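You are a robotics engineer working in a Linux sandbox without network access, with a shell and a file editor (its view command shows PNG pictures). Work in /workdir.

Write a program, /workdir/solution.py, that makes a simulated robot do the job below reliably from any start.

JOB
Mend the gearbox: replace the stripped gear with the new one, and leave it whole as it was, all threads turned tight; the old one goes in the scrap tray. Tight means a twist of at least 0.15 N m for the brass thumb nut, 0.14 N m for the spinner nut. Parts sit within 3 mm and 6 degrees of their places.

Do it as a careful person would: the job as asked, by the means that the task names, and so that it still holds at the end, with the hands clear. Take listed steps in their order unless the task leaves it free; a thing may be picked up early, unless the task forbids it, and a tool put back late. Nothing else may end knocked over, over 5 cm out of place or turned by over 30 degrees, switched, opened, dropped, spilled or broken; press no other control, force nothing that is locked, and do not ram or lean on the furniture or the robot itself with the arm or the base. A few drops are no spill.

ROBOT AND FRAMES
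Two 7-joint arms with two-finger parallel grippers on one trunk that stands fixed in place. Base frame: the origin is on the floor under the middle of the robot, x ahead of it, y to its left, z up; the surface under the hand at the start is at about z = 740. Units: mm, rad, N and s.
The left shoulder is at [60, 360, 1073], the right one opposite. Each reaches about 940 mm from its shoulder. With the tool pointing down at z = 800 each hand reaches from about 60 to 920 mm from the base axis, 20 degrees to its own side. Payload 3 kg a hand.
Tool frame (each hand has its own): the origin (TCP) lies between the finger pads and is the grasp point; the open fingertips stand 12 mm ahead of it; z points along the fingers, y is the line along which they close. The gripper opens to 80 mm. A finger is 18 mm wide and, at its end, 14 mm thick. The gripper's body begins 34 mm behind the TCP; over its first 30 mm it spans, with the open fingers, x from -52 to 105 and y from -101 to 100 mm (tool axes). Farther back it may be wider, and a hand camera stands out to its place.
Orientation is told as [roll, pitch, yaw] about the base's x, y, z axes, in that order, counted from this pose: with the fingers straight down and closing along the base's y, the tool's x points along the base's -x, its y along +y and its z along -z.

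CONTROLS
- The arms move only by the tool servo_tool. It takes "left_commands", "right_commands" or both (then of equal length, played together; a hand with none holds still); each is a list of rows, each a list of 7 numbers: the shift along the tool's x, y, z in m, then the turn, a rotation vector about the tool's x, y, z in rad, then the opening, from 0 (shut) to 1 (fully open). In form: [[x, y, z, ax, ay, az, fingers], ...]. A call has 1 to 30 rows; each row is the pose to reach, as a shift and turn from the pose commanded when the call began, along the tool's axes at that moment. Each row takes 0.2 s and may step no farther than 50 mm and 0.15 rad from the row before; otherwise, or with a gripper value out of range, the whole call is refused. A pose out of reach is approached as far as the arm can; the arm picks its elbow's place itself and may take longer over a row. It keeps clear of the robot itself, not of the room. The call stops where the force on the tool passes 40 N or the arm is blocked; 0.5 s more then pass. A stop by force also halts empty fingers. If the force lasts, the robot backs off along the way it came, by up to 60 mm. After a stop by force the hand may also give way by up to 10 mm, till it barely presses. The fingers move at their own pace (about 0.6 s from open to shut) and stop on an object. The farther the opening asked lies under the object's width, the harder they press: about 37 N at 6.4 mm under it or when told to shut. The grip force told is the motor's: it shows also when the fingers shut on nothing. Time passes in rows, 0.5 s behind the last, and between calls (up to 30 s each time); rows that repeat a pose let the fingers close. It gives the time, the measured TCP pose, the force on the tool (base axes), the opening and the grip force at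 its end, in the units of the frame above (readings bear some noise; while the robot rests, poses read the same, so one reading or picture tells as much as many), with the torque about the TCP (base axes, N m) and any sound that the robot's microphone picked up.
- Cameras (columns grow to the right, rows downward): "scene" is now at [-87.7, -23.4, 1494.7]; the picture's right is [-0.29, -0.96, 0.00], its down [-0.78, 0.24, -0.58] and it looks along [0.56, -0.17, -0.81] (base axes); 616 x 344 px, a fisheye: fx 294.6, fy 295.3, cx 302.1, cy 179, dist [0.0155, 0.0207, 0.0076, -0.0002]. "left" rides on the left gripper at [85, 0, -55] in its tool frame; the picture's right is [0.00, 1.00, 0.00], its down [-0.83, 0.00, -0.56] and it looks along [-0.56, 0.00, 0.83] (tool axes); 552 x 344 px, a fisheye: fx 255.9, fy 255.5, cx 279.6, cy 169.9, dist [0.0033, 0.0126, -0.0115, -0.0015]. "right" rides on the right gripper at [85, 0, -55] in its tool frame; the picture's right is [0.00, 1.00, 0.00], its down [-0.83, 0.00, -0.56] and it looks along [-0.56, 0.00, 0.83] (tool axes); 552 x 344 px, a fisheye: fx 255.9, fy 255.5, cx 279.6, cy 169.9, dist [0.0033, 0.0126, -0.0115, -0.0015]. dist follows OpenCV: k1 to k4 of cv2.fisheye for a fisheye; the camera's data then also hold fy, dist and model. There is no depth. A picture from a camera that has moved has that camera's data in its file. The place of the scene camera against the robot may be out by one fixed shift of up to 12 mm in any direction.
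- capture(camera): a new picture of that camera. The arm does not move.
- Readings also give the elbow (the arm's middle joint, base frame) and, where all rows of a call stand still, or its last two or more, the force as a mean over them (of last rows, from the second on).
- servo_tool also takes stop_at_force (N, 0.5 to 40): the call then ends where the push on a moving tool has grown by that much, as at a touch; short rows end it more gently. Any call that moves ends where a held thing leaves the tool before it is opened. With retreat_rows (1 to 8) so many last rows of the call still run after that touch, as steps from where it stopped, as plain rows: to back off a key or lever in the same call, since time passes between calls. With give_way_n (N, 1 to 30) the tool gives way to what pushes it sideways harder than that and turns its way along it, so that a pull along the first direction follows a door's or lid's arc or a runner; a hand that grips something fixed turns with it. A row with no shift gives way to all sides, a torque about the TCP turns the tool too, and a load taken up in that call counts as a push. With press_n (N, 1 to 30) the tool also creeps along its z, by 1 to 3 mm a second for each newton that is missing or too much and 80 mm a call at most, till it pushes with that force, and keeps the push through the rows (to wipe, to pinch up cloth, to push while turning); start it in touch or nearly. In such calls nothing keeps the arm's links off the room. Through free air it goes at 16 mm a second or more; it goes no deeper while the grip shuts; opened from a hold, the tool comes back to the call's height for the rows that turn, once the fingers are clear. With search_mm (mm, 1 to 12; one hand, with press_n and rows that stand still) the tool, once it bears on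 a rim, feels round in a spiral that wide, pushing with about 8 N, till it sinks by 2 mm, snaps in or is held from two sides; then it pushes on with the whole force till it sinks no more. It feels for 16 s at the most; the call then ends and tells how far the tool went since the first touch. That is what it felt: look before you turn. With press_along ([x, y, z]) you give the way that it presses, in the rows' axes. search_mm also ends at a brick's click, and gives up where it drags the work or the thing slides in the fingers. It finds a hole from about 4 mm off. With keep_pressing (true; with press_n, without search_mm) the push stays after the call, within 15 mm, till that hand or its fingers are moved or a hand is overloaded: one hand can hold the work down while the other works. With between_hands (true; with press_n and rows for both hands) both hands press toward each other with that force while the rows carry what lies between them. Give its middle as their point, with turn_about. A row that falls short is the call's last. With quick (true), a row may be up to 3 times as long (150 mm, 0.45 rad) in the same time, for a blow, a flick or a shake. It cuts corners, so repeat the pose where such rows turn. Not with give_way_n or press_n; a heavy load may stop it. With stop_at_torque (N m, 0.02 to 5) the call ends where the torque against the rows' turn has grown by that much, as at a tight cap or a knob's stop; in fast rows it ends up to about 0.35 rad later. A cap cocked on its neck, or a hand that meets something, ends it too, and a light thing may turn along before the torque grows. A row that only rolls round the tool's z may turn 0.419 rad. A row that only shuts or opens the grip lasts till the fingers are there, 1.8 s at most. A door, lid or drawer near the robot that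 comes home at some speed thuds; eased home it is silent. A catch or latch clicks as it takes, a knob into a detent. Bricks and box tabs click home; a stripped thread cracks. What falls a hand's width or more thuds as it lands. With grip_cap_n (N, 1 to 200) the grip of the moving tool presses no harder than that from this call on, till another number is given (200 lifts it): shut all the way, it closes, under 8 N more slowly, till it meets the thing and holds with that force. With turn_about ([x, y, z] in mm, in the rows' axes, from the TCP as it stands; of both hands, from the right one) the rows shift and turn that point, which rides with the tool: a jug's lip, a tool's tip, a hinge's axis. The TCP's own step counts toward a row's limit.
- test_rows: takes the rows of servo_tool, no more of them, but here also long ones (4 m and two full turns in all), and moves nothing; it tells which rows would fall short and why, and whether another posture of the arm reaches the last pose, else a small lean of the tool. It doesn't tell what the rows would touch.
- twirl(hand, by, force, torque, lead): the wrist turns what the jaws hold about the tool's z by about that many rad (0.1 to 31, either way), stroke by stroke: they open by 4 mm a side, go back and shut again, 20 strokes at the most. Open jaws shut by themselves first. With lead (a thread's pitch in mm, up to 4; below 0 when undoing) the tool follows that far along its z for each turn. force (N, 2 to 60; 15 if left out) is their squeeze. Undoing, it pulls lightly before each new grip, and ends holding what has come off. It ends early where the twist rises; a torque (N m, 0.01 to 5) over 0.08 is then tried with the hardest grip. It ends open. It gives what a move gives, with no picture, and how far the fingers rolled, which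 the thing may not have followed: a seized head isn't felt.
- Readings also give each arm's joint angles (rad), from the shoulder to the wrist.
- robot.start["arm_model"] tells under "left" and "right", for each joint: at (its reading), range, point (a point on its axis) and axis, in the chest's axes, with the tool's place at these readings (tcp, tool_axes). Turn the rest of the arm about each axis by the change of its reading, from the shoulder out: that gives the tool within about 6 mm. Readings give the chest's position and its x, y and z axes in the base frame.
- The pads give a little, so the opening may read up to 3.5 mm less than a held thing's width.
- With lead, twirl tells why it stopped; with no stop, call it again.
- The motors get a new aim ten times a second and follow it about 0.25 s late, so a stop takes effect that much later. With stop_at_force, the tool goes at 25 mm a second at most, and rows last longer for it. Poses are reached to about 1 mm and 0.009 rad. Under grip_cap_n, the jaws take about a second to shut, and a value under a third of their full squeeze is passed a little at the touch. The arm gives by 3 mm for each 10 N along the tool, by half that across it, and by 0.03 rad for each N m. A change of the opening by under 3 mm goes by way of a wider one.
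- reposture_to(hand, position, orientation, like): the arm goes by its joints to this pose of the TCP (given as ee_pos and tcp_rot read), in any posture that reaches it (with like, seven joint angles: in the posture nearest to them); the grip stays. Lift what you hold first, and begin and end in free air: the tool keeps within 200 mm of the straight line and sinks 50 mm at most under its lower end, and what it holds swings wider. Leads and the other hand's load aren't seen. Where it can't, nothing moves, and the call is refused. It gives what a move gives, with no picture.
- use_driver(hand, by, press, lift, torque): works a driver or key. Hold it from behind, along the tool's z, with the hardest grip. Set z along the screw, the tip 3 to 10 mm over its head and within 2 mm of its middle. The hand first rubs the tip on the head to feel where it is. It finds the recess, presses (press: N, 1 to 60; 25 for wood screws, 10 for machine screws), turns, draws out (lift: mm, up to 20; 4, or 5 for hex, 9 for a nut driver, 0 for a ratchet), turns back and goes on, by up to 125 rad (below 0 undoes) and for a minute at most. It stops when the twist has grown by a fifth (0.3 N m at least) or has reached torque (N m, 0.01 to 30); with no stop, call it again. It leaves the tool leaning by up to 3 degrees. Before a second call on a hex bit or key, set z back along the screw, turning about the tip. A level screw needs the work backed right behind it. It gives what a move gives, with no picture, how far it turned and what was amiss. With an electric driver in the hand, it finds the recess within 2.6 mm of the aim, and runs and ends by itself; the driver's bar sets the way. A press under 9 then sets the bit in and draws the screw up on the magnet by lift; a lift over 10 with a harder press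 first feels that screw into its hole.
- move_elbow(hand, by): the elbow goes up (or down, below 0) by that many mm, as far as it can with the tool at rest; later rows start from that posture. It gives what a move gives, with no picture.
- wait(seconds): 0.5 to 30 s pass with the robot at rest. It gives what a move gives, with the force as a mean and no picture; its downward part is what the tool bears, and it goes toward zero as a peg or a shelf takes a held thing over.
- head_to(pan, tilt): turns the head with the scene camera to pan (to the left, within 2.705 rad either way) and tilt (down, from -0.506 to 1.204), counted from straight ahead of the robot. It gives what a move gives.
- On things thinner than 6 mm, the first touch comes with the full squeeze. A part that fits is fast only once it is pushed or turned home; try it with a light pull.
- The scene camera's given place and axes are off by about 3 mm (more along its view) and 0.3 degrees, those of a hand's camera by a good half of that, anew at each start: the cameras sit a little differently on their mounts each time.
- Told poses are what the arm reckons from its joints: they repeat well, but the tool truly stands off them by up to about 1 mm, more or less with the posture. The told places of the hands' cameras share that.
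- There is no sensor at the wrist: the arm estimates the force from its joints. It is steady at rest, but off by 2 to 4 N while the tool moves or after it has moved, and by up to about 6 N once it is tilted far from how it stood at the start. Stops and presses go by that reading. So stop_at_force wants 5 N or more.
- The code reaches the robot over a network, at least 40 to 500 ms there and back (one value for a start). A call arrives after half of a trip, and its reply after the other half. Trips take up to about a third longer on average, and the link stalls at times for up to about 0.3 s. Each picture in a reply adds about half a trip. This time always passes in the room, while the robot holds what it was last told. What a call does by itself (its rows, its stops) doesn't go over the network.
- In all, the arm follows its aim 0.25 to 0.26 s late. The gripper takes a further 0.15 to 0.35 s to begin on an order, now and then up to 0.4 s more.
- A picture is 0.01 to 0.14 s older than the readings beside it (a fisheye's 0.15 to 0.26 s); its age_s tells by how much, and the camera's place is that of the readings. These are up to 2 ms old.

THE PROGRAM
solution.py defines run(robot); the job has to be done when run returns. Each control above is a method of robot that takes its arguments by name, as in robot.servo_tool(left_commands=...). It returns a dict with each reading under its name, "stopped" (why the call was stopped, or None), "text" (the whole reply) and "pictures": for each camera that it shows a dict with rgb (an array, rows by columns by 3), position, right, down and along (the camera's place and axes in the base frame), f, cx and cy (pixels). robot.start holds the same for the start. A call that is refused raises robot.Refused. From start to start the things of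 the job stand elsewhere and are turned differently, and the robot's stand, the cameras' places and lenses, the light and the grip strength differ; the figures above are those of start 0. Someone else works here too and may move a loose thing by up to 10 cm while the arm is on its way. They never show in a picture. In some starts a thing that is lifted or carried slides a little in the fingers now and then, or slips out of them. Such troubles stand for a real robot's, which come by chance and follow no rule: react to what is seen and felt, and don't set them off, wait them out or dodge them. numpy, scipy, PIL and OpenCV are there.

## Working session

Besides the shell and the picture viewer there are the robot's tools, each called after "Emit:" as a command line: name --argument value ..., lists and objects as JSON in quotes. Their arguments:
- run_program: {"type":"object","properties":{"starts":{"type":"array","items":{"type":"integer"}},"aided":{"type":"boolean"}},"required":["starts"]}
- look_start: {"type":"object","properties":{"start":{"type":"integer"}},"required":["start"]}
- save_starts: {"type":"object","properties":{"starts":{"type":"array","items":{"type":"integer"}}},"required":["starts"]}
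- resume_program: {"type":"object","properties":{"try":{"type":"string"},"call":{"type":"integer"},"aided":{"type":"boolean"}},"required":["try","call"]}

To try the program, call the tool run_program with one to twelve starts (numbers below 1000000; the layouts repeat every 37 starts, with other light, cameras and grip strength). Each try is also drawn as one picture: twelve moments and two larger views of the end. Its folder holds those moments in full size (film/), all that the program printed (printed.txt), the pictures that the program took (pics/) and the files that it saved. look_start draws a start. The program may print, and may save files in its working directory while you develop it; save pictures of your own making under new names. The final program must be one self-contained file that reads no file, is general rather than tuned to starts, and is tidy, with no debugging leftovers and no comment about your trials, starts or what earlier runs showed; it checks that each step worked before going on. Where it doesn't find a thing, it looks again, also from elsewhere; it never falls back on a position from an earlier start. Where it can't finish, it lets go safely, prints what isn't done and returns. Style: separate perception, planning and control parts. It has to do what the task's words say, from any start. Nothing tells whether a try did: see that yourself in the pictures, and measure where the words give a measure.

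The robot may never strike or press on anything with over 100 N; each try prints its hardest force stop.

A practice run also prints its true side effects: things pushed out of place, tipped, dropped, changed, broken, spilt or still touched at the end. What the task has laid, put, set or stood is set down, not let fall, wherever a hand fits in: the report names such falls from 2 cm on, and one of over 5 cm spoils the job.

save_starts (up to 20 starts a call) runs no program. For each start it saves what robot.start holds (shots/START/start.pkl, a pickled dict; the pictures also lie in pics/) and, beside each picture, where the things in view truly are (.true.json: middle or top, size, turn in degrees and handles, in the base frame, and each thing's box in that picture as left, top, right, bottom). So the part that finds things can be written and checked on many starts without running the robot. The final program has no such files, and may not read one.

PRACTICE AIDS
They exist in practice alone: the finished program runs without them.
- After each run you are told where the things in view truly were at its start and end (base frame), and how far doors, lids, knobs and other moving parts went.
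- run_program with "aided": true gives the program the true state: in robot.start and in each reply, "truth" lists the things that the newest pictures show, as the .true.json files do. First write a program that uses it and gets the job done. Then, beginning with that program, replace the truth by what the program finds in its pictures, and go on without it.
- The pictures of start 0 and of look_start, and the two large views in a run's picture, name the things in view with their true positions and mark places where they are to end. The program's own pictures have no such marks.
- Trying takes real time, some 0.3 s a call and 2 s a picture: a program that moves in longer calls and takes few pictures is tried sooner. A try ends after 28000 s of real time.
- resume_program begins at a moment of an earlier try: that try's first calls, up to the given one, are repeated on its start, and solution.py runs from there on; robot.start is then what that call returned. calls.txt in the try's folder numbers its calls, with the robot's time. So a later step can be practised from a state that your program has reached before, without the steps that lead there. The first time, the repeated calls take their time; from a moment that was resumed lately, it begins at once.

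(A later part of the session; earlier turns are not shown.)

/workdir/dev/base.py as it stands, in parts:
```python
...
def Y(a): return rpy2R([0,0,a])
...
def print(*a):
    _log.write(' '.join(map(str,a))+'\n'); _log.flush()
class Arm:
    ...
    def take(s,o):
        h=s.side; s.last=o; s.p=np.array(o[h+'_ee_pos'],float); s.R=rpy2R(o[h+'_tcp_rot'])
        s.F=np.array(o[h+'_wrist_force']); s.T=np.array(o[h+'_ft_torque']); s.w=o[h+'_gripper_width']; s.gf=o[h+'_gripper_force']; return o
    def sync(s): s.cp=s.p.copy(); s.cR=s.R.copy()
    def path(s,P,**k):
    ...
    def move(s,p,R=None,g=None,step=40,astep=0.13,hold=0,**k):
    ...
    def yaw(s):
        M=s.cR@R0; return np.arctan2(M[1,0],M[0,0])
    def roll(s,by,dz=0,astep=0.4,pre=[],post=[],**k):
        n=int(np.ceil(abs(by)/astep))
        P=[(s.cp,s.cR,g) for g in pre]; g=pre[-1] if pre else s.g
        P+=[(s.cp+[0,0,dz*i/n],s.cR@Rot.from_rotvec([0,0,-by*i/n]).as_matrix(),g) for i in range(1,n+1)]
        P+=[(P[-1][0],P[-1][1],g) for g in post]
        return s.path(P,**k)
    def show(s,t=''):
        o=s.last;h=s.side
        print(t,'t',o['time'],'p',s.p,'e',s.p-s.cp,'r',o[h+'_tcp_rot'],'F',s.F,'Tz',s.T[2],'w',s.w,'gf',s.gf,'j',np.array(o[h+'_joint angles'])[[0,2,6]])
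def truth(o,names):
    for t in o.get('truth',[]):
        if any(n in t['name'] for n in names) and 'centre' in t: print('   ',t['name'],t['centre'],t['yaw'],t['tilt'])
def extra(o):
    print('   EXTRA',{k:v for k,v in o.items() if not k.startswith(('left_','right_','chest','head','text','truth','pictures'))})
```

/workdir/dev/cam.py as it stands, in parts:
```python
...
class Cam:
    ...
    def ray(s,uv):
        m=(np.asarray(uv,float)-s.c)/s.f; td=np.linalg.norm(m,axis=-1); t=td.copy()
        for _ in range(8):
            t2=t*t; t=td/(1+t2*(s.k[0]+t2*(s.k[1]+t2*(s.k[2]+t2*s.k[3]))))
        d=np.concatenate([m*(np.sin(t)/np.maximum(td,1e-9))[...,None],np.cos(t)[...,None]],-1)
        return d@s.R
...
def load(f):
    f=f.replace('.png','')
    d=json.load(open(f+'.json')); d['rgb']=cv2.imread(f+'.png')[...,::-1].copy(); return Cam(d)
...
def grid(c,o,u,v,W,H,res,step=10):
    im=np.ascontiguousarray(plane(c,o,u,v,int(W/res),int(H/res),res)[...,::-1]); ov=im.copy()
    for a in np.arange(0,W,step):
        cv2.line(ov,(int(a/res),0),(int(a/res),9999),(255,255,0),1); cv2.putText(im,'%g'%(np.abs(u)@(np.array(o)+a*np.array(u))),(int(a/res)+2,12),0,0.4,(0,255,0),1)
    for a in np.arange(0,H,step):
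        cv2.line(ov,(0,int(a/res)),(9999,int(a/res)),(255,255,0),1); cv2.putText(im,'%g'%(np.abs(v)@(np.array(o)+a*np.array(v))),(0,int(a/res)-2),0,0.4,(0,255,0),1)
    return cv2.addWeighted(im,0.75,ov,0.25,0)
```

View /workdir/v/a.png

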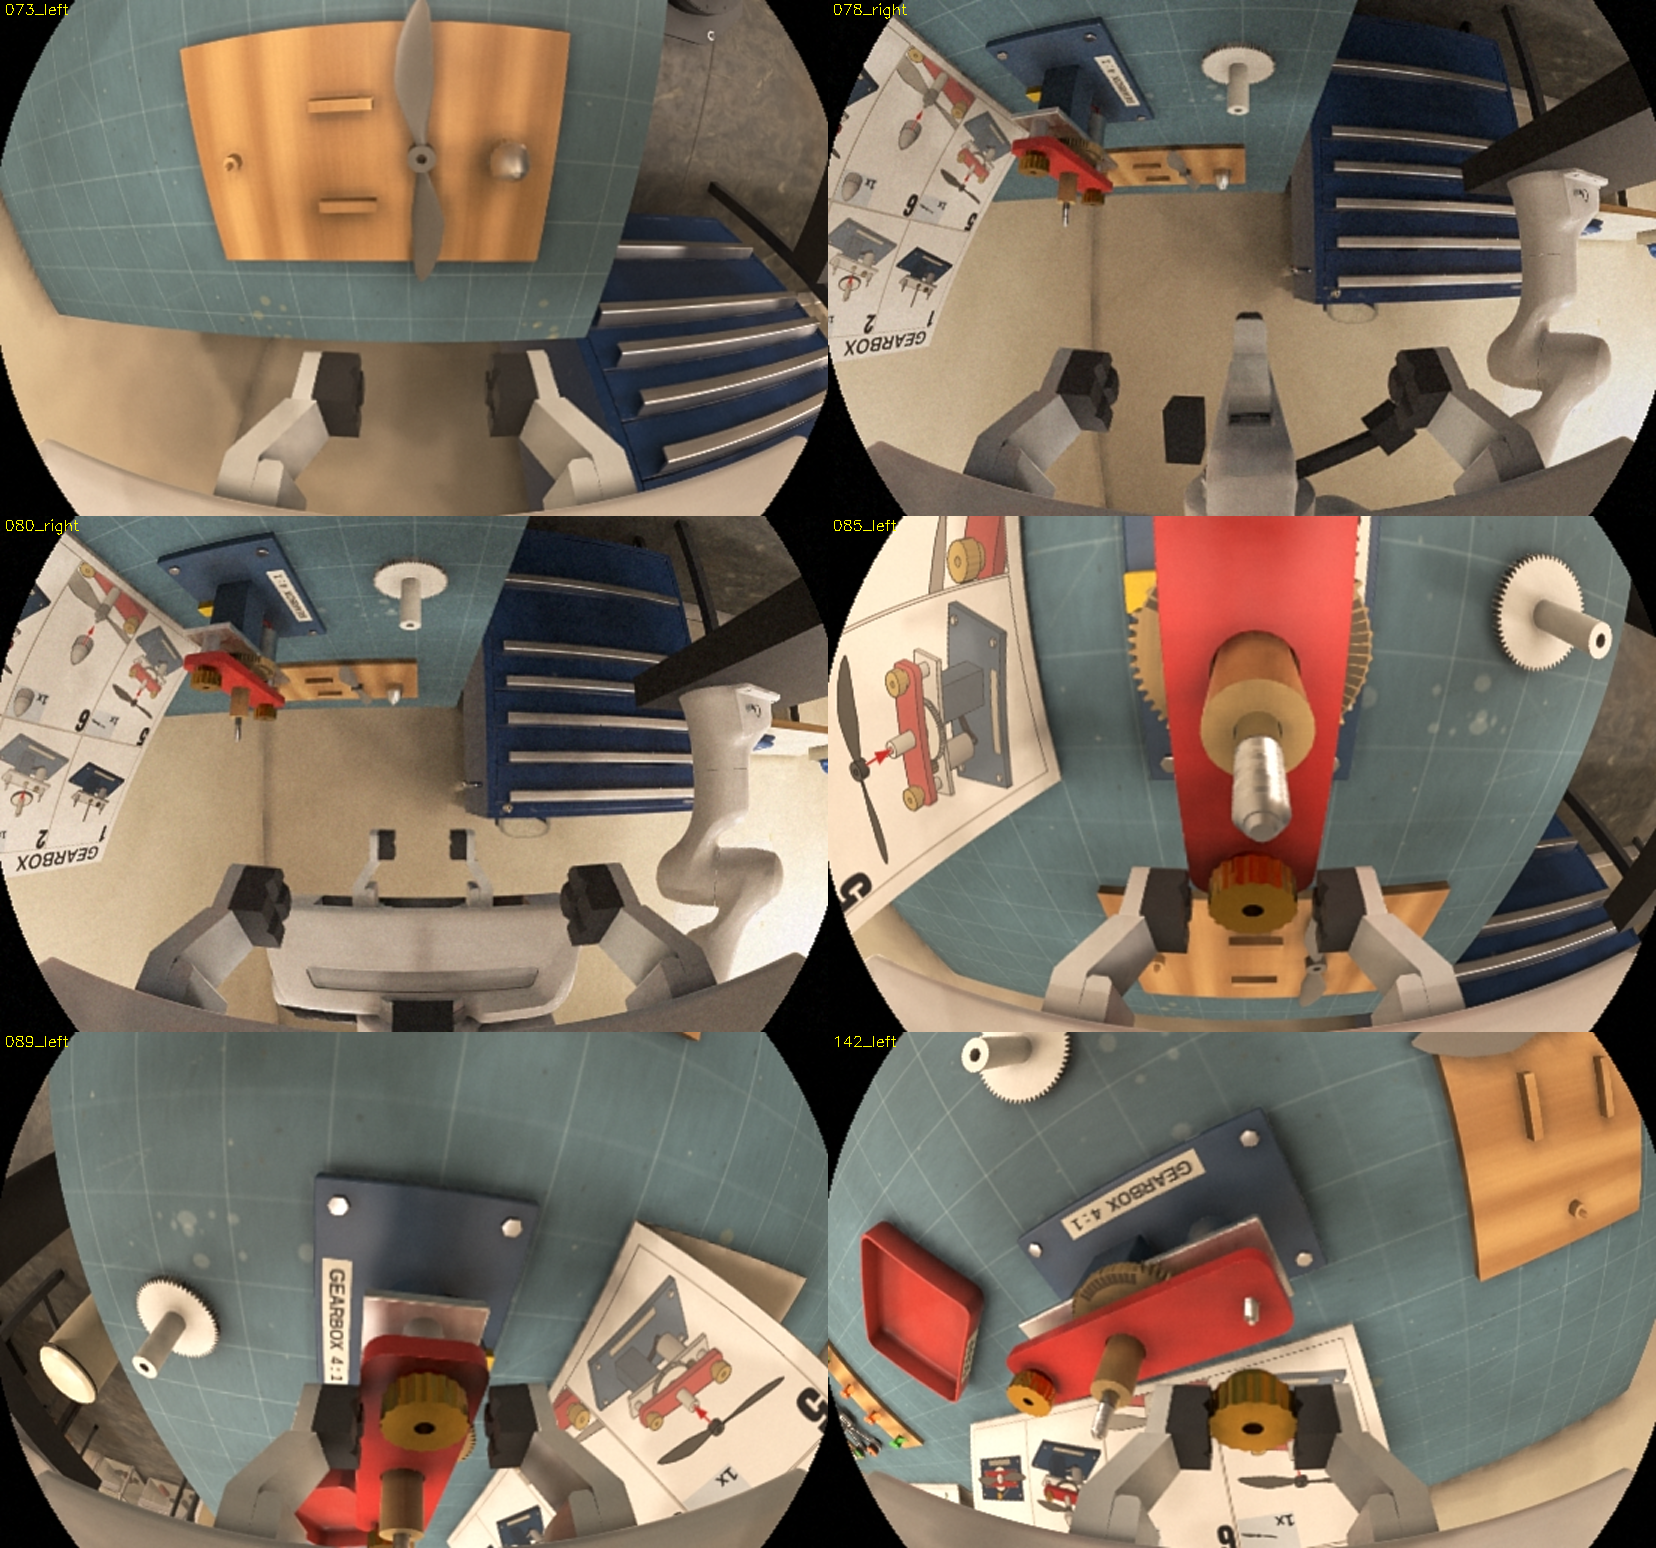

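```bash
cd /workdir; tail -1 runs/009_start0/calls.txt; cat > dev/e7.py <<'E'
def run(robot):
    L=Arm(robot,'left')
    def snap(t,n=(),c='left'):
        o=robot.capture(camera=c); L.show(t); truth(o,n); return o
    def nut():
        for t in L.last['truth']:
            if 'brass' in t['name'] and t['centre'][1]>100: print('     ',t['centre'],t['yaw'],t['tilt'])
    L.cR=Y(L.yaw())
    L.move([750,156,880],Y(1.6)); L.show('above')
    L.move([750,156,860]); L.move([750,156,845],step=1,stop_at_force=6); L.show('touch'); nut()
    L.move(L.cp-[0,0,1.5]); L.show('press')
    for i in range(8):
        L.roll(-0.55,dz=-0.07); L.show('turn'); nut()
    z=L.cp.copy(); L.move(z+[0,0,4]); L.show('pull'); nut(); L.move(z+[0,0,1])
    for i in range(7):
        L.roll(4.4,pre=[0.39]); L.move(L.cp,g=0)
        L.roll(-4.4,dz=-0.56,stop_at_torque=0.2); L.show('turned'); nut()
        if L.last['stopped']: break
    snap('end')
E
cat dev/base.py dev/e7.py > solution.py
```

```text
113 220.6 s capture
```

Emit:
resume_program --try "runs/009_start0" --call 113 --aided true

```text
start 0: the program ran to its end; ended at 277 s after 30 calls; force stops 0; side effects: dv nut0 is still touched; picture: runs/010_start0/film.png
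truly, at the start (base frame, mm): new gear middle [609.0, 88.0, 763.0], turned 159.0 degrees; gear guard middle [750.0, 100.0, 826.0], turned -90.0 degrees; slow flyer propeller middle [750.0, 100.0, 859.0], turned -90.0 degrees; brass thumb nut middle [750.0, 156.0, 837.0], turned -90.0 degrees; brass thumb nut middle [750.0, 44.0, 837.0], turned -90.0 degrees; spinner nut middle [750.0, 100.0, 880.0], turned -90.0 degrees; stripped gear middle [750.0, 100.0, 831.0], turned -90.0 degrees; scrap tray top [703.0, -136.0, 744.0], turned 118.0 degrees; drive parts board middle [730.0, 365.0, 752.0], turned -90.0 degrees; scrap tray middle [703.0, -136.0, 754.0], turned 118.0 degrees
truly, at the end (base frame, mm): new gear middle [609.0, 88.0, 763.0], turned 159.0 degrees; gear guard middle [750.0, 100.0, 826.0], turned -90.0 degrees; slow flyer propeller middle [695.0, 365.0, 754.0], turned -90.0 degrees; brass thumb nut middle [750.0, 156.0, 839.0], turned 144.0 degrees; brass thumb nut middle [750.0, 44.0, 837.0], turned -90.0 degrees; spinner nut middle [640.0, 365.0, 765.0], turned -142.0 degrees; stripped gear middle [750.0, 100.0, 831.0], turned -90.0 degrees; scrap tray top [703.0, -136.0, 744.0], turned 118.0 degrees; drive parts board middle [730.0, 365.0, 752.0], turned -90.0 degrees; leaflet middle [941.0, -28.0, 873.0], turned -92.0 degrees; scrap tray middle [703.0, -136.0, 754.0], turned 118.0 degrees; quad propeller middle [656.0, -460.0, 763.0], turned -90.0 degrees; quad propeller middle [712.0, -460.0, 763.0], turned -90.0 degrees; quad propeller middle [768.0, -460.0, 763.0], turned -90.0 degrees; propeller board middle [740.0, -460.0, 752.0], turned -90.0 degrees
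```

```bash
cd /workdir; r=$(ls -d runs/* | tail -1); cut -c1-170 $r/log.txt; tail -1 $r/calls.txt
```

```text
above t 224.5 p [749.6 155.9 879.4] e [-0.4 -0.1 -0.6] r [0.0, 0.002, 1.592] F [0.1 2.7 0.1] Tz 0.04 w 21.8 gf 36.9 j [ 1.11 -1.43  1.34]
STOP stopped in row 11 (left hand): the force on the tool changed by as much as was asked; the commanded pose now lies on the row's line, as far along as the tool got
touch t 228.1 p [749.9 155.8 850.4] e [-0.1 -0.2  0. ] r [0.0, 0.002, 1.599] F [0.8 1.3 1.4] Tz 0.16 w 21.8 gf 36.9 j [ 1.1  -1.39  1.34]
      [750.0, 156.0, 842.0] 78.0 0
press t 228.9 p [749.9 155.8 850.4] e [-0.1 -0.2  1.5] r [0.0, 0.002, 1.599] F [0.5 0.7 3.6] Tz 0.12 w 21.8 gf 36.2 j [ 1.1  -1.39  1.34]
turn t 229.9 p [750.1 155.8 850.3] e [ 0.1  -0.2   1.47] r [-0.001, 0.002, 1.044] F [-0.9  2.   2.3] Tz 0.17 w 21.8 gf 37.0 j [ 1.1  -1.36  0.79]
      [750.0, 156.0, 842.0] 46.0 0
turn t 230.9 p [750.1 155.7 850.2] e [ 0.1  -0.3   1.44] r [-0.002, 0.002, 0.489] F [-0.6  0.8  2.5] Tz 0.1 w 21.8 gf 36.9 j [ 1.09 -1.35  0.24]
      [750.0, 156.0, 842.0] 14.0 0
turn t 231.9 p [750.2 155.5 850.2] e [ 0.2  -0.5   1.51] r [-0.002, 0.002, -0.061] F [1.9 1.  3.3] Tz 0.17 w 21.8 gf 37.0 j [ 1.09 -1.33 -0.31]
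      [750.0, 156.0, 842.0] -17.0 0
turn t 232.9 p [750.1 155.4 850.1] e [ 0.1  -0.6   1.48] r [-0.004, 0.002, -0.607] F [0.2 1.5 3.1] Tz 0.04 w 21.8 gf 37.0 j [ 1.08 -1.3  -0.85]
      [750.0, 156.0, 841.0] -48.0 0
turn t 233.9 p [750.  155.3 850.1] e [ 0.   -0.7   1.55] r [-0.002, 0.002, -1.161] F [0.  2.4 3.6] Tz 0.2 w 21.8 gf 37.5 j [ 1.07 -1.28 -1.4 ]
      [750.0, 156.0, 841.0] -80.0 0
turn t 234.9 p [749.9 155.3 850. ] e [-0.1  -0.7   1.52] r [-0.002, 0.002, -1.712] F [-1.6  0.1  5.2] Tz 0.23 w 21.8 gf 36.8 j [ 1.07 -1.25 -1.94]
      [750.0, 156.0, 841.0] -112.0 0
turn t 235.9 p [749.8 155.3 849.9] e [-0.2  -0.7   1.49] r [-0.002, 0.0, -2.257] F [-3.2 -0.5  5.2] Tz 0.31 w 21.8 gf 36.6 j [ 1.06 -1.21 -2.48]
      [750.0, 156.0, 841.0] -143.0 0
turn t 236.9 p [749.7 155.4 849.9] e [-0.3  -0.6   1.56] r [0.0, 0.0, -2.812] F [-3.1  0.1  5.4] Tz 0.21 w 21.8 gf 36.7 j [ 1.05 -1.18 -3.03]
      [750.0, 156.0, 841.0] -175.0 0
pull t 237.7 p [749.7 155.4 849.9] e [-0.3  -0.6  -2.44] r [0.0, 0.0, -2.809] F [-0.4  1.5 -3.5] Tz 0.23 w 21.8 gf 36.7 j [ 1.05 -1.18 -3.03]
      [750.0, 156.0, 841.0] -174.0 0
turned t 247.9 p [749.7 155.5 848.5] e [-0.3  -0.5  -0.28] r [-0.003, 0.0, -2.799] F [-0.4  2.3  1.1] Tz 0.13 w 22.1 gf 36.7 j [ 1.05 -1.19 -3.02]
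      [750.0, 156.0, 841.0] -66.0 0
turned t 255.6 p [749.2 155.3 848.3] e [-0.8  -0.7   0.08] r [-0.002, 0.0, -2.807] F [-1.2  1.5  0.5] Tz 0.11 w 21.8 gf 37.3 j [ 1.05 -1.19 -3.03]
      [750.0, 156.0, 840.0] 41.0 0
turned t 262.8 p [749.6 155.7 847.7] e [-0.4  -0.3   0.04] r [0.0, -0.002, -2.807] F [-0.3  0.8  3.6] Tz 0.19 w 21.8 gf 36.8 j [ 1.05 -1.19 -3.03]
      [750.0, 156.0, 839.0] 151.0 0
turned t 270.0 p [749.  155.4 847.2] e [-1.  -0.6  0.1] r [-0.002, -0.002, -2.806] F [-1.1  1.4  1.8] Tz 0.16 w 22.1 gf 37.0 j [ 1.05 -1.2  -3.03]
      [750.0, 156.0, 839.0] -102.0 0
STOP stopped in row 7 (left hand): the torque grew by the amount asked; the commanded pose is now the measured one
turned t 277.2 p [750.4 155.4 846.6] e [ 0.4  -0.6  -0.25] r [-0.003, 0.0, -0.386] F [-0.3  3.5  1.1] Tz 0.1 w 21.8 gf 37.0 j [ 1.08 -1.31 -0.63]
      [750.0, 156.0, 839.0] 144.0 0
end t 277.2 p [750.4 155.4 846.6] e [ 0.4  -0.6  -0.25] r [-0.003, 0.0, -0.386] F [-0.3  3.5  1.1] Tz 0.1 w 21.8 gf 37.0 j [ 1.08 -1.31 -0.63]
143 277.4 s capture
```

```bash
cd /workdir; cat > dev/e7.py <<'E'
def run(robot):
    L=Arm(robot,'left')
    def nut():
        for t in L.last['truth']:
            if 'brass' in t['name'] and t['centre'][1]>100: return (t['centre'][2],t['yaw'])
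    def sh(t):
        print(t,L.last['time'],'z',L.p[2],'yaw',L.last['left_tcp_rot'][2],'cmd %.3f'%L.yaw(),'Tz',L.T[2],'Fz',L.F[2],'w',L.w,L.gf,nut(),L.last.get('sound',''))
    L.cR=Y(L.yaw())
    L.move([750,156,880],Y(1.6))
    L.move([750,156,856]); L.move([750,156,845],step=1,stop_at_force=6); sh('touch')
    L.move(L.cp-[0,0,1.5]); L.roll(-4.4,dz=-0.56); L.move(L.cp+[0,0,1.5])
    for i in range(7):
        L.roll(4.4,pre=[0.39]); L.move(L.cp,g=0)
        L.roll(-4.4,dz=-0.56); sh('turned')
    o=L.take(robot.twirl(hand='left',by=12,force=20,torque=0.2,lead=0.8)); L.sync(); L.cR=Y(L.yaw()); extra(o); sh('twirl')
    L.move(L.cp,Y(0.5),g=0.39,astep=0.4); L.move(L.cp,g=0); L.move(L.cp,hold=2); sh('grip')
    for i in range(24):
        L.roll(-0.03 if i<10 else -0.1); sh('step'); 
        if i==23: extra(L.last); print(L.last['text'])
    L.move(L.cp,g=0.39); sh('open')
E
cat dev/base.py dev/e7.py > solution.py
```

```text
(no output)
```

Emit:
resume_program --try "runs/009_start0" --call 113 --aided true

```text
start 0: the program ran to its end; ended at 371 s after 56 calls; force stops 0; side effects: none; picture: runs/011_start0/film.png
truly, at the start (base frame, mm): new gear middle [609.0, 88.0, 763.0], turned 159.0 degrees; gear guard middle [750.0, 100.0, 826.0], turned -90.0 degrees; slow flyer propeller middle [750.0, 100.0, 859.0], turned -90.0 degrees; brass thumb nut middle [750.0, 156.0, 837.0], turned -90.0 degrees; brass thumb nut middle [750.0, 44.0, 837.0], turned -90.0 degrees; spinner nut middle [750.0, 100.0, 880.0], turned -90.0 degrees; stripped gear middle [750.0, 100.0, 831.0], turned -90.0 degrees; scrap tray top [703.0, -136.0, 744.0], turned 118.0 degrees; drive parts board middle [730.0, 365.0, 752.0], turned -90.0 degrees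; scrap tray middle [703.0, -136.0, 754.0], turned 118.0 degrees
truly, at the end (base frame, mm): new gear middle [609.0, 88.0, 763.0], turned 159.0 degrees; gear guard middle [750.0, 100.0, 826.0], turned -90.0 degrees; slow flyer propeller middle [695.0, 365.0, 754.0], turned -90.0 degrees; brass thumb nut middle [750.0, 156.0, 837.0], turned 46.0 degrees; brass thumb nut middle [750.0, 44.0, 837.0], turned -90.0 degrees; spinner nut middle [640.0, 365.0, 765.0], turned -142.0 degrees; stripped gear middle [750.0, 100.0, 831.0], turned -90.0 degrees; scrap tray top [703.0, -136.0, 744.0], turned 118.0 degrees; drive parts board middle [730.0, 365.0, 752.0], turned -90.0 degrees; leaflet middle [941.0, -28.0, 873.0], turned -92.0 degrees; scrap tray middle [703.0, -136.0, 754.0], turned 118.0 degrees; quad propeller middle [656.0, -460.0, 763.0], turned -90.0 degrees; quad propeller middle [712.0, -460.0, 763.0], turned -90.0 degrees; quad propeller middle [768.0, -460.0, 763.0], turned -90.0 degrees; propeller board middle [740.0, -460.0, 752.0], turned -90.0 degrees
```

```bash
cd /workdir; r=$(ls -d runs/* | tail -1); cut -c1-250 $r/log.txt | grep -v '^right_\|^chest\|^head'; tail -1 $r/calls.txt
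```

```text
STOP stopped in row 10 (left hand): the force on the tool changed by as much as was asked; the commanded pose now lies on the row's line, as far along as the tool got
touch 227.8 z 850.2 yaw 1.592 cmd 1.600 Tz 0.18 Fz 1.0 w 21.8 37.2 (842.0, 78.0) 
turned 239.7 z 849.4 yaw -2.806 cmd -2.800 Tz 0.22 Fz 2.1 w 21.8 37.0 (841.0, -66.0) 
turned 247.0 z 848.1 yaw -2.812 cmd -2.800 Tz 0.13 Fz -0.3 w 21.8 37.1 (840.0, 40.0) 
turned 254.3 z 847.6 yaw -2.81 cmd -2.800 Tz 0.13 Fz -0.9 w 21.8 36.9 (839.0, 148.0) 
turned 261.7 z 847.4 yaw -2.81 cmd -2.800 Tz 0.14 Fz -0.4 w 22.1 36.8 (839.0, -104.0) 
turned 269.1 z 846.7 yaw -2.81 cmd -2.800 Tz 0.08 Fz 0.2 w 21.8 36.3 (838.0, 4.0) 
turned 276.9 z 846.3 yaw -2.807 cmd -2.800 Tz 0.17 Fz 1.7 w 22.1 37.0 (838.0, 111.0) 
turned 284.7 z 845.2 yaw -2.812 cmd -2.800 Tz 0.1 Fz 0.5 w 21.8 36.9 (837.0, -142.0) 
   EXTRA {'stopped': None, 'time': 345.9, 'fingers rolled': 12.008, 'strokes': 6}
twirl 345.9 z 844.8 yaw -2.583 cmd -2.583 Tz 0.1 Fz 0.3 w 35.4 0.0 (837.0, 55.0) 
grip 350.4 z 844.3 yaw 0.506 cmd 0.500 Tz 0.27 Fz 1.0 w 22.1 36.6 (837.0, 55.0) 
step 351.2 z 844.3 yaw 0.482 cmd 0.470 Tz 0.28 Fz 0.0 w 22.1 36.5 (837.0, 55.0) 
step 352.0 z 844.3 yaw 0.451 cmd 0.440 Tz 0.29 Fz 0.2 w 22.1 37.2 (837.0, 55.0) 
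step 352.8 z 844.3 yaw 0.419 cmd 0.410 Tz 0.19 Fz 0.5 w 22.1 37.2 (837.0, 55.0) 
step 353.8 z 844.3 yaw 0.387 cmd 0.380 Tz 0.14 Fz 0.6 w 22.1 36.4 (837.0, 55.0) 
step 354.6 z 844.3 yaw 0.354 cmd 0.350 Tz 0.21 Fz -0.2 w 22.1 37.3 (837.0, 55.0) 
step 355.4 z 844.4 yaw 0.328 cmd 0.320 Tz 0.31 Fz 1.0 w 21.8 37.1 (837.0, 55.0) 
step 356.2 z 844.4 yaw 0.297 cmd 0.290 Tz 0.19 Fz 1.3 w 21.8 37.1 (837.0, 55.0) 
step 357.0 z 844.4 yaw 0.262 cmd 0.260 Tz 0.13 Fz 0.5 w 21.8 37.0 (837.0, 55.0) 
step 357.8 z 844.4 yaw 0.231 cmd 0.230 Tz 0.06 Fz -0.3 w 21.8 36.6 (837.0, 55.0) 
step 358.6 z 844.4 yaw 0.206 cmd 0.200 Tz 0.2 Fz 0.6 w 21.8 37.1 (837.0, 55.0) 
step 359.4 z 844.8 yaw 0.108 cmd 0.100 Tz 0.39 Fz 0.7 w 21.8 36.6 (837.0, 53.0) 
step 360.2 z 844.8 yaw 0.012 cmd 0.000 Tz 0.49 Fz 0.5 w 21.8 37.2 (837.0, 50.0) 
step 361.0 z 844.8 yaw -0.091 cmd -0.100 Tz 0.36 Fz 0.4 w 21.8 37.2 (837.0, 47.0) 
step 361.9 z 844.8 yaw -0.192 cmd -0.200 Tz 0.48 Fz -0.1 w 22.1 36.5 (837.0, 47.0) 
step 362.7 z 844.8 yaw -0.293 cmd -0.300 Tz 0.32 Fz -0.8 w 22.1 36.6 (837.0, 47.0) 
step 363.5 z 844.8 yaw -0.396 cmd -0.400 Tz -0.09 Fz 1.2 w 21.8 37.5 (837.0, 47.0) 
step 364.3 z 844.8 yaw -0.494 cmd -0.500 Tz 0.35 Fz 0.4 w 21.8 36.7 (837.0, 47.0) 
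step 365.1 z 844.8 yaw -0.585 cmd -0.600 Tz 0.41 Fz 0.4 w 21.8 36.9 (837.0, 47.0) 
step 365.9 z 844.8 yaw -0.693 cmd -0.700 Tz 0.33 Fz 0.2 w 22.1 37.6 (837.0, 47.0) 
step 366.7 z 844.9 yaw -0.794 cmd -0.800 Tz 0.35 Fz 2.0 w 22.1 36.4 (837.0, 46.0) 
step 367.5 z 844.8 yaw -0.897 cmd -0.900 Tz 0.26 Fz 0.5 w 21.8 37.0 (837.0, 46.0) 
step 368.3 z 844.8 yaw -0.995 cmd -1.000 Tz 0.33 Fz -0.8 w 21.8 37.0 (837.0, 46.0) 
step 369.1 z 844.8 yaw -1.089 cmd -1.100 Tz 0.49 Fz -1.2 w 21.8 37.1 (837.0, 46.0) 
step 369.9 z 844.9 yaw -1.192 cmd -1.200 Tz 0.47 Fz 0.2 w 21.8 37.3 (837.0, 46.0) 
   EXTRA {'stopped': None, 'time': 369.9, "left joints allow a turn about the tool's z of": [3.142, -3.316]}
time: 369.9
left_ee_pos: [749.5, 156.1, 844.9]
left_tcp_rot: [0.0, -0.002, -1.192]
left_wrist_force: [1.1, 1.9, 0.2]
left_ft_torque: [-0.3, 0.29, 0.47]
left_gripper_width: 21.8
left_gripper_force: 37.3
left_joint angles: [0.168, 0.805, 0.152, 1.47, -0.14, 0.878, -0.829]
left_elbow: [338.0, 299.9, 1234.0]
left joints allow a turn about the tool's z of: [3.142, -3.316]
open 371.1 z 844.9 yaw -1.201 cmd -1.200 Tz 0.19 Fz 0.3 w 30.9 0.0 (837.0, 46.0) 
169 371.1 s servo_tool
```

```bash
cd /workdir; cat > dev/e8.py <<'E'
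def run(robot):
    L=Arm(robot,'left')
    def nut():
        for t in L.last['truth']:
            if 'brass' in t['name'] and t['centre'][1]<100: return (t['centre'][2],t['yaw'])
    def sh(t):
        print(t,L.last['time'],'z',L.p[2],'yaw',L.last['left_tcp_rot'][2],'cmd %.3f'%L.yaw(),'Tz',L.T[2],'Fz',L.F[2],'w',L.w,L.gf,nut(),L.last.get('sound',''))
    def sweep(t,n,d):
        T=[];N=[];E=[]
        for i in range(n):
            L.roll(d); T.append(L.T[2]); N.append(nut()[1]); E.append(round(1000*(L.last['left_tcp_rot'][2]-L.yaw())))
        print(t,'mean %.3f'%np.mean(T),T,N,E)
    L.cR=Y(L.yaw())
    L.move([750,156,910],Y(0)); L.move([640,320,910]); L.move([640,320,770]); L.move([640,320,750],step=2,stop_at_force=6); L.show('set'); truth(L.last,['brass'])
    L.move(L.cp,g=0.4); L.move([640,320,910]); L.move([750,44,910],Y(1.0)); robot.capture(camera='left'); L.move([750,44,846],step=20)
    T=[]
    for i in range(8): L.take(robot.wait(seconds=0.5)); T.append(L.T[2])
    print('rest',T)
    sweep('free cw',10,-0.1)
    L.move(L.cp,Y(1.0),astep=0.4); L.move(L.cp,g=0); sh('grip')
    sweep('slip cw 846',12,-0.1)
    L.roll(-2.5); sh('fast')
    L.move(L.cp,g=0.39); L.move([750,44,842.7],Y(1.0),astep=0.13); L.move(L.cp,g=0); sh('grip')
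    sweep('slip cw 842.7',12,-0.1)
    L.roll(-2.5); sh('fast')
    L.move(L.cp,g=0.39); L.move([750,44,844],Y(0.0)); 
    o=L.take(robot.twirl(hand='left',by=2,force=60,torque=0.17,lead=0.8)); L.sync(); L.cR=Y(L.yaw()); extra(o); sh('twirl')
    L.move([750,44,844],Y(-1.0)); L.move(L.cp,g=0)
    sweep('ccw',14,0.05)
    sweep('cw',20,-0.05)
E
cat dev/base.py dev/e8.py > solution.py
```

```text
(no output)
```

Emit:
resume_program --try "runs/009_start0" --call 113 --aided true

```text
start 0: the program ran to its end; ended at 332 s after 97 calls; force stops 0; side effects: dv nut1 is still touched; picture: runs/012_start0/film.png
truly, at the start (base frame, mm): new gear middle [609.0, 88.0, 763.0], turned 159.0 degrees; gear guard middle [750.0, 100.0, 826.0], turned -90.0 degrees; slow flyer propeller middle [750.0, 100.0, 859.0], turned -90.0 degrees; brass thumb nut middle [750.0, 156.0, 837.0], turned -90.0 degrees; brass thumb nut middle [750.0, 44.0, 837.0], turned -90.0 degrees; spinner nut middle [750.0, 100.0, 880.0], turned -90.0 degrees; stripped gear middle [750.0, 100.0, 831.0], turned -90.0 degrees; scrap tray top [703.0, -136.0, 744.0], turned 118.0 degrees; drive parts board middle [730.0, 365.0, 752.0], turned -90.0 degrees; scrap tray middle [703.0, -136.0, 754.0], turned 118.0 degrees
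truly, at the end (base frame, mm): new gear middle [609.0, 88.0, 763.0], turned 159.0 degrees; gear guard middle [750.0, 100.0, 826.0], turned -90.0 degrees; slow flyer propeller middle [695.0, 365.0, 754.0], turned -90.0 degrees; brass thumb nut middle [640.0, 321.0, 756.0], turned -14.0 degrees; brass thumb nut middle [750.0, 44.0, 837.0], turned -114.0 degrees; spinner nut middle [639.0, 367.0, 765.0], turned -140.0 degrees; stripped gear middle [750.0, 100.0, 831.0], turned -90.0 degrees; scrap tray top [703.0, -136.0, 744.0], turned 118.0 degrees; leaflet middle [941.0, -28.0, 873.0], turned -92.0 degrees; scrap tray middle [703.0, -136.0, 754.0], turned 118.0 degrees; drive parts board middle [730.0, 365.0, 752.0], turned -90.0 degrees; quad propeller middle [656.0, -460.0, 763.0], turned -90.0 degrees; quad propeller middle [712.0, -460.0, 763.0], turned -90.0 degrees; quad propeller middle [768.0, -460.0, 763.0], turned -90.0 degrees; propeller board middle [740.0, -460.0, 752.0], turned -90.0 degrees
```

```bash
cd /workdir; r=$(ls -d runs/* | tail -1); cut -c1-450 $r/log.txt | sed 's/np.float64//g' | grep -v '^right_\|^chest\|^head'; tail -1 $r/calls.txt
```

```text
STOP stopped in row 5 (left hand): the force on the tool changed by as much as was asked; the commanded pose now lies on the row's line, as far along as the tool got
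set t 226.7 p [640.4 320.7 764.4] e [0.4 0.7 0. ] r [-0.002, 0.002, -0.003] F [-0.8  1.  -0.2] Tz 0.15 w 21.8 gf 37.0 j [ 1.2  -1.24 -0.71]
    brass thumb nut [640.0, 321.0, 756.0] -14.0 0
    brass thumb nut [750.0, 44.0, 837.0] -90.0 0
rest [(0.12), (0.12), (0.13), (0.16), (0.16), (0.16), (0.16), (0.17)]
free cw mean 0.119 [(-0.03), (0.13), (0.2), (0.07), (0.17), (0.05), (0.16), (0.15), (0.13), (0.16)] [-90.0, -90.0, -90.0, -90.0, -90.0, -90.0, -90.0, -90.0, -90.0, -90.0] [-8, -2, -4, -6, -3, -7, -9, -3, -6, -5]
grip 252.3 z 845.6 yaw 0.995 cmd 1.000 Tz 0.06 Fz -1.9 w 22.1 37.3 (837.0, -90.0) 
slip cw 846 mean 0.257 [(0.15), (0.17), (0.28), (0.25), (0.18), (0.34), (0.48), (0.25), (0.15), (0.22), (0.12), (0.49)] [-95.0, -95.0, -96.0, -100.0, -105.0, -109.0, -113.0, -113.0, -113.0, -113.0, -113.0, -114.0] [-3, -4, 0, 0, 5, 3, 6, 6, -2, -2, -1, 3]
fast 263.9 z 845.4 yaw -2.707 cmd -2.700 Tz 0.1 Fz 0.6 w 21.8 37.2 (837.0, -116.0) 
grip 271.0 z 843.3 yaw 1.759 cmd 1.000 Tz 0.16 Fz 0.8 w 22.1 37.1 (837.0, -116.0) 
slip cw 842.7 mean 0.185 [(0.35), (0.23), (0.23), (0.32), (0.17), (-0.04), (0.18), (0.1), (0.06), (0.11), (0.27), (0.24)] [-116.0, -116.0, -116.0, -116.0, -116.0, -116.0, -116.0, -116.0, -116.0, -116.0, -116.0, -116.0] [861, 961, 1061, 1161, 1261, 1361, 1461, 1561, 1661, 1761, 1861, 1961]
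fast 281.5 z 843.3 yaw 1.761 cmd -2.700 Tz 0.16 Fz -0.9 w 22.1 36.9 (837.0, -116.0) 
   EXTRA {'stopped': 'the twist at the wrist rose to the torque asked for', 'time': 300.8, 'fingers rolled': 0.0, 'strokes': 2}
twirl 300.8 z 844.7 yaw -1.817 cmd -1.817 Tz 0.14 Fz -0.1 w 34.7 0.1 (837.0, -116.0) 
ccw mean -0.012 [(0.09), (0.22), (-0.04), (0.04), (0.07), (-0.08), (-0.12), (-0.09), (-0.03), (-0.28), (-0.15), (-0.02), (0.05), (0.17)] [-116.0, -116.0, -116.0, -116.0, -116.0, -116.0, -116.0, -115.0, -112.0, -109.0, -106.0, -104.0, -101.0, -98.0] [-6, -8, -5, 1, -4, -5, -10, -14, -7, -12, -7, -10, -8, -7]
cw mean 0.304 [(0.42), (0.39), (0.33), (0.31), (0.34), (0.31), (0.38), (0.45), (0.22), (0.5), (0.24), (0.45), (0.17), (0.37), (0.19), (0.02), (0.14), (0.35), (0.09), (0.42)] [-98.0, -99.0, -101.0, -103.0, -105.0, -107.0, -109.0, -111.0, -113.0, -113.
210 331.5 s servo_tool
```

```bash
cd /workdir; cat > /tmp/c.py <<'E'
import sys; sys.path.insert(0,'dev')
from cam import *
c=load('runs/009_start0/pics/078_right')
a=grid(c,[520,49.4,1060],[1,0,0],[0,0,-1],0.1+160,130,0.2)
a2=grid(c,[480,49.4,1060],[1,0,0],[0,0,-1],0.1+160,130,0.2)
c=load('runs/009_start0/pics/080_right')
b=grid(c,[520,49.7,1060],[1,0,0],[0,0,-1],0.1+160,130,0.2)
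c=load('runs/009_start0/pics/073_left')
d=grid(c,[700,430,761],[1,0,0],[0,-1,0],0.1+160,130,0.2)
cv2.imwrite('v/a.png',np.vstack([np.hstack([a,a2]),np.hstack([b,d])]))
# triangulate rail corners and peg
def tri(obs):
    A=np.zeros((3,3));B=np.zeros(3)
    for c,uv in obs:
        d=c.ray(np.array(uv,float));M=np.eye(3)-np.outer(d,d);A+=M;B+=M@c.p
    return np.linalg.solve(A,B)
s=552/864
c1=load('runs/004_start0/pics/021_left');c2=load('runs/004_start0/pics/023_left');c3=load('runs/009_start0/pics/073_left')
P1=lambda u,v:((u-864)*s,(v-1078)*s); P2=lambda u,v:(u*s,(v-1617)*s); P3=lambda u,v:(u/1.5,v/1.5)
print('rail near',tri([(c1,P1(1220,1253)),(c2,P2(312,1715)),(c3,P3(373,104))]))
print('rail far',tri([(c1,P1(1224,1333)),(c2,P2(326,1839)),(c3,P3(309,106))]))
print('rail2 near',tri([(c1,P1(1391,1255)),(c2,P2(565,1715)),(c3,P3(376,207))]))
print('peg',tri([(c1,P1(1305,1438)),(c2,P2(439,1986)),(c3,P3(229,164))]))
E
python3 /tmp/c.py
```

```text
rail near [723.85378397 329.56171194 748.68306922]
rail far [764.32731876 328.47151561 749.40472162]
rail2 near [724.58978125 402.28986624 748.90547941]
peg [826.06620884 364.90207114 756.93027733]
```

View /workdir/v/a.png

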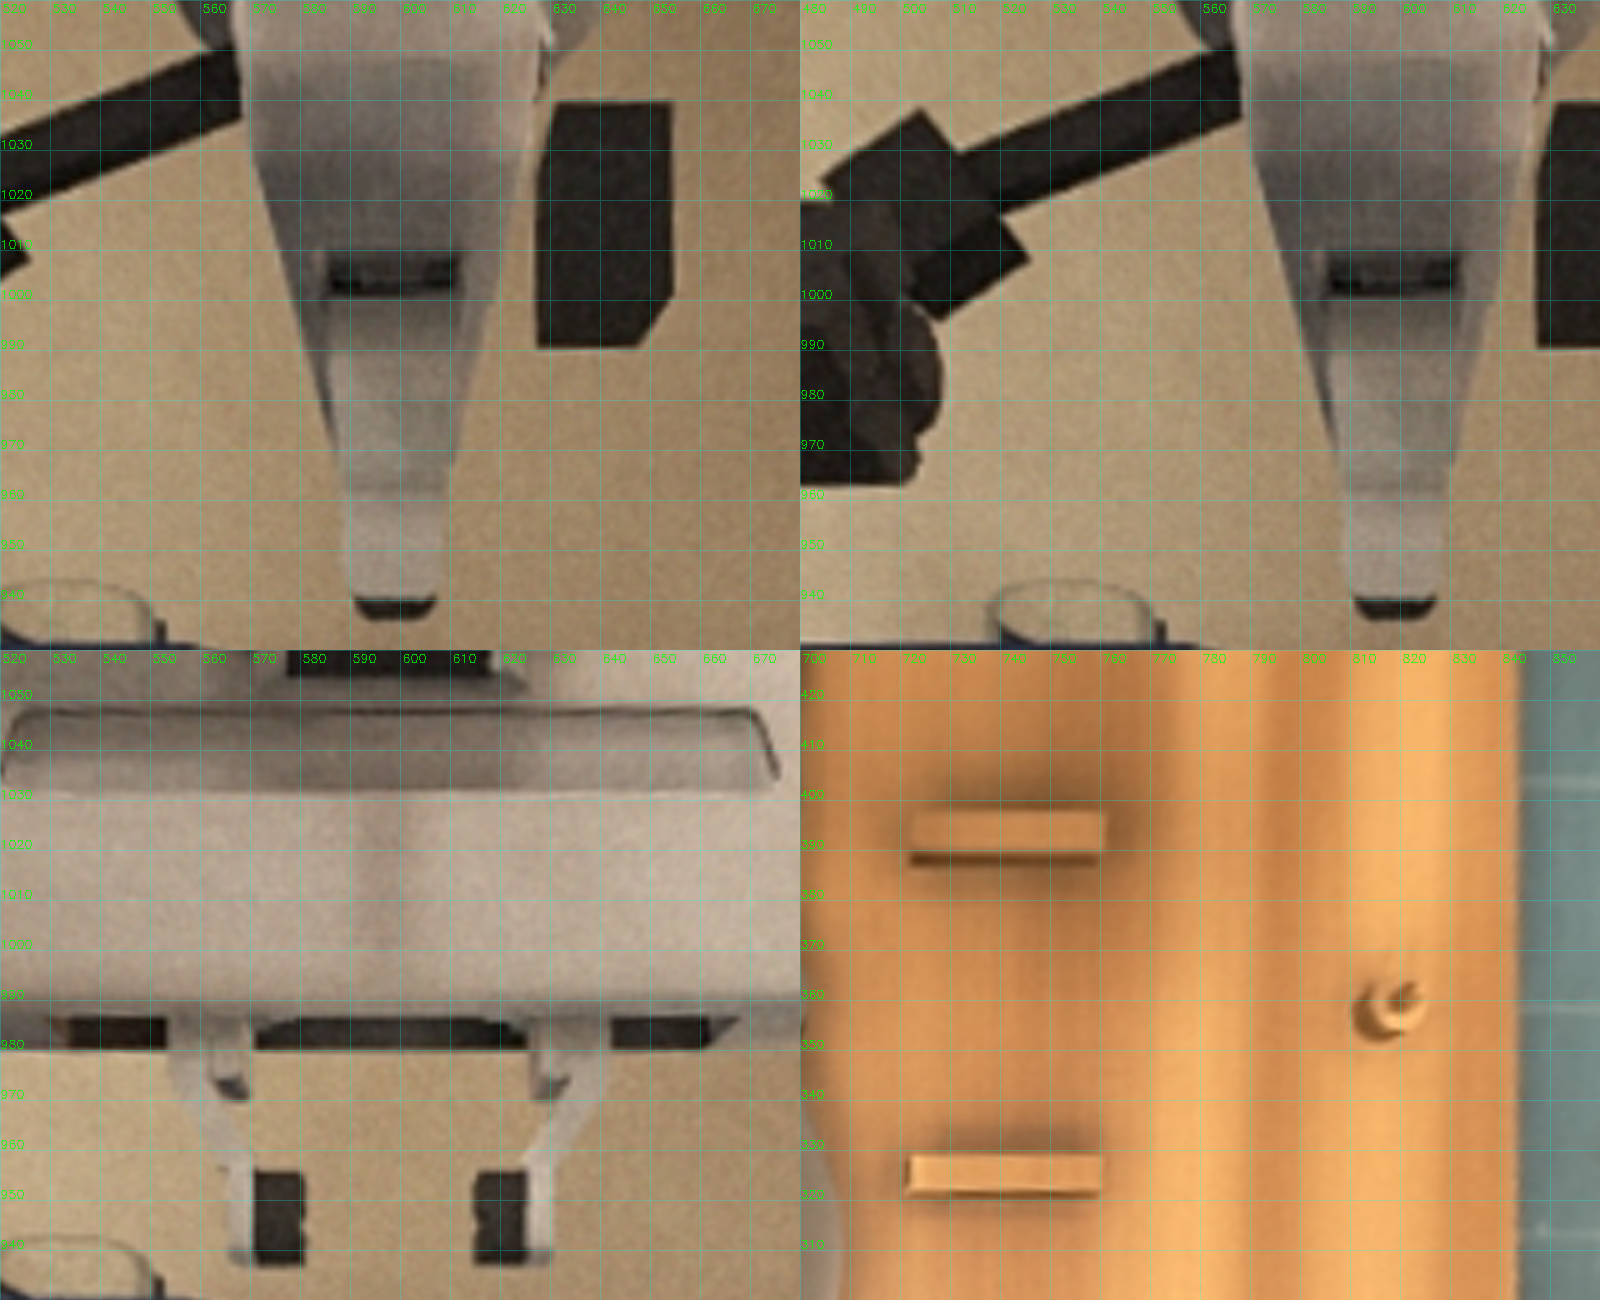

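```bash
cd /workdir; cat > /tmp/c.py <<'E'
import sys,pickle; sys.path.insert(0,'dev')
from cam import *
from scipy.spatial.transform import Rotation as Rot
np.set_printoptions(precision=3,suppress=True,linewidth=200)
R0=np.diag([-1.,1,-1])
ims=[]
for i in range(27):
    s=pickle.load(open(f'shots/{i}/start.pkl','rb'))
    for h in ('left','right'):
        c=Cam(s['pictures'][h]); R=Rot.from_euler('xyz',s[h+'_tcp_rot']).as_matrix()@R0; p=np.array(s[h+'_ee_pos'])
        c.p=R.T@(c.p-p); c.R=c.R@R
        if i<8: print(i,h,c.p,c.R[2],c.f,c.c,c.k,s[h+'_gripper_width'],c.rgb.shape)
        if i<6:
            a=grid(c,[9,-70,20],[0,1,0],[0,0,-1],40,45,0.1); b=grid(c,[9,30,20],[0,1,0],[0,0,-1],40,45,0.1)
            ims.append(np.hstack([a,b]))
m=np.vstack([np.hstack(ims[k:k+3]) for k in range(0,12,3)])
cv2.imwrite('v/a.png',cv2.resize(m,None,fx=0.7,fy=0.7,interpolation=cv2.INTER_AREA))
E
python3 /tmp/c.py
```

```text
0 left [ 84.901   0.23  -55.   ] [-0.562  0.001  0.827] [255.9 255.5] [279.6 169.9] [ 0.003  0.013 -0.011 -0.002] 79.9 (344, 552, 3)
0 right [ 85.7   0.2 -55.2] [-0.562  0.     0.827] [255.9 255.5] [279.6 169.9] [ 0.003  0.013 -0.011 -0.002] 79.9 (344, 552, 3)
1 left [ 84.9  -0.3 -55. ] [-0.562  0.001  0.827] [255.9 255.5] [279.6 169.9] [ 0.003  0.013 -0.011 -0.002] 79.9 (344, 552, 3)
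1 right [ 84.501   0.331 -55.2  ] [-0.561  0.001  0.828] [255.9 255.5] [279.6 169.9] [ 0.003  0.013 -0.011 -0.002] 79.9 (344, 552, 3)
2 left [ 84.9   0.  -54.8] [-0.561  0.001  0.828] [255.9 255.5] [279.6 169.9] [ 0.003  0.013 -0.011 -0.002] 80.2 (344, 552, 3)
2 right [ 85.199   0.67  -55.1  ] [-0.562  0.     0.827] [255.9 255.5] [279.6 169.9] [ 0.003  0.013 -0.011 -0.002] 80.2 (344, 552, 3)
3 left [ 84.9  -0.5 -54.6] [-0.563 -0.001  0.827] [255.9 255.5] [279.6 169.9] [ 0.003  0.013 -0.011 -0.002] 79.9 (344, 552, 3)
3 right [ 84.5   0.5 -54.7] [-0.562 -0.001  0.827] [255.9 255.5] [279.6 169.9] [ 0.003  0.013 -0.011 -0.002] 79.9 (344, 552, 3)
4 left [ 85.4  -0.3 -54.7] [-0.562  0.     0.827] [255.9 255.5] [279.6 169.9] [ 0.003  0.013 -0.011 -0.002] 80.0 (344, 552, 3)
4 right [ 84.5  -0.5 -55. ] [-0.563  0.     0.827] [255.9 255.5] [279.6 169.9] [ 0.003  0.013 -0.011 -0.002] 80.0 (344, 552, 3)
5 left [ 84.9  -0.6 -54.3] [-0.564  0.001  0.826] [255.9 255.5] [279.6 169.9] [ 0.003  0.013 -0.011 -0.002] 79.9 (344, 552, 3)
5 right [ 84.301   0.331 -55.   ] [-0.563  0.001  0.826] [255.9 255.5] [279.6 169.9] [ 0.003  0.013 -0.011 -0.002] 79.9 (344, 552, 3)
6 left [ 85.4   0.1 -54.6] [-0.563 -0.     0.826] [255.9 255.5] [279.6 169.9] [ 0.003  0.013 -0.011 -0.002] 80.0 (344, 552, 3)
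6 right [ 84.4  -0.3 -55.1] [-0.563  0.     0.827] [255.9 255.5] [279.6 169.9] [ 0.003  0.013 -0.011 -0.002] 80.0 (344, 552, 3)
7 left [ 84.8  -0.2 -54.6] [-0.562  0.001  0.827] [255.9 255.5] [279.6 169.9] [ 0.003  0.013 -0.011 -0.002] 80.0 (344, 552, 3)
7 right [ 84.9   0.6 -54.8] [-0.562  0.001  0.827] [255.9 255.5] [279.6 169.9] [ 0.003  0.013 -0.011 -0.002] 80.0 (344, 552, 3)
```

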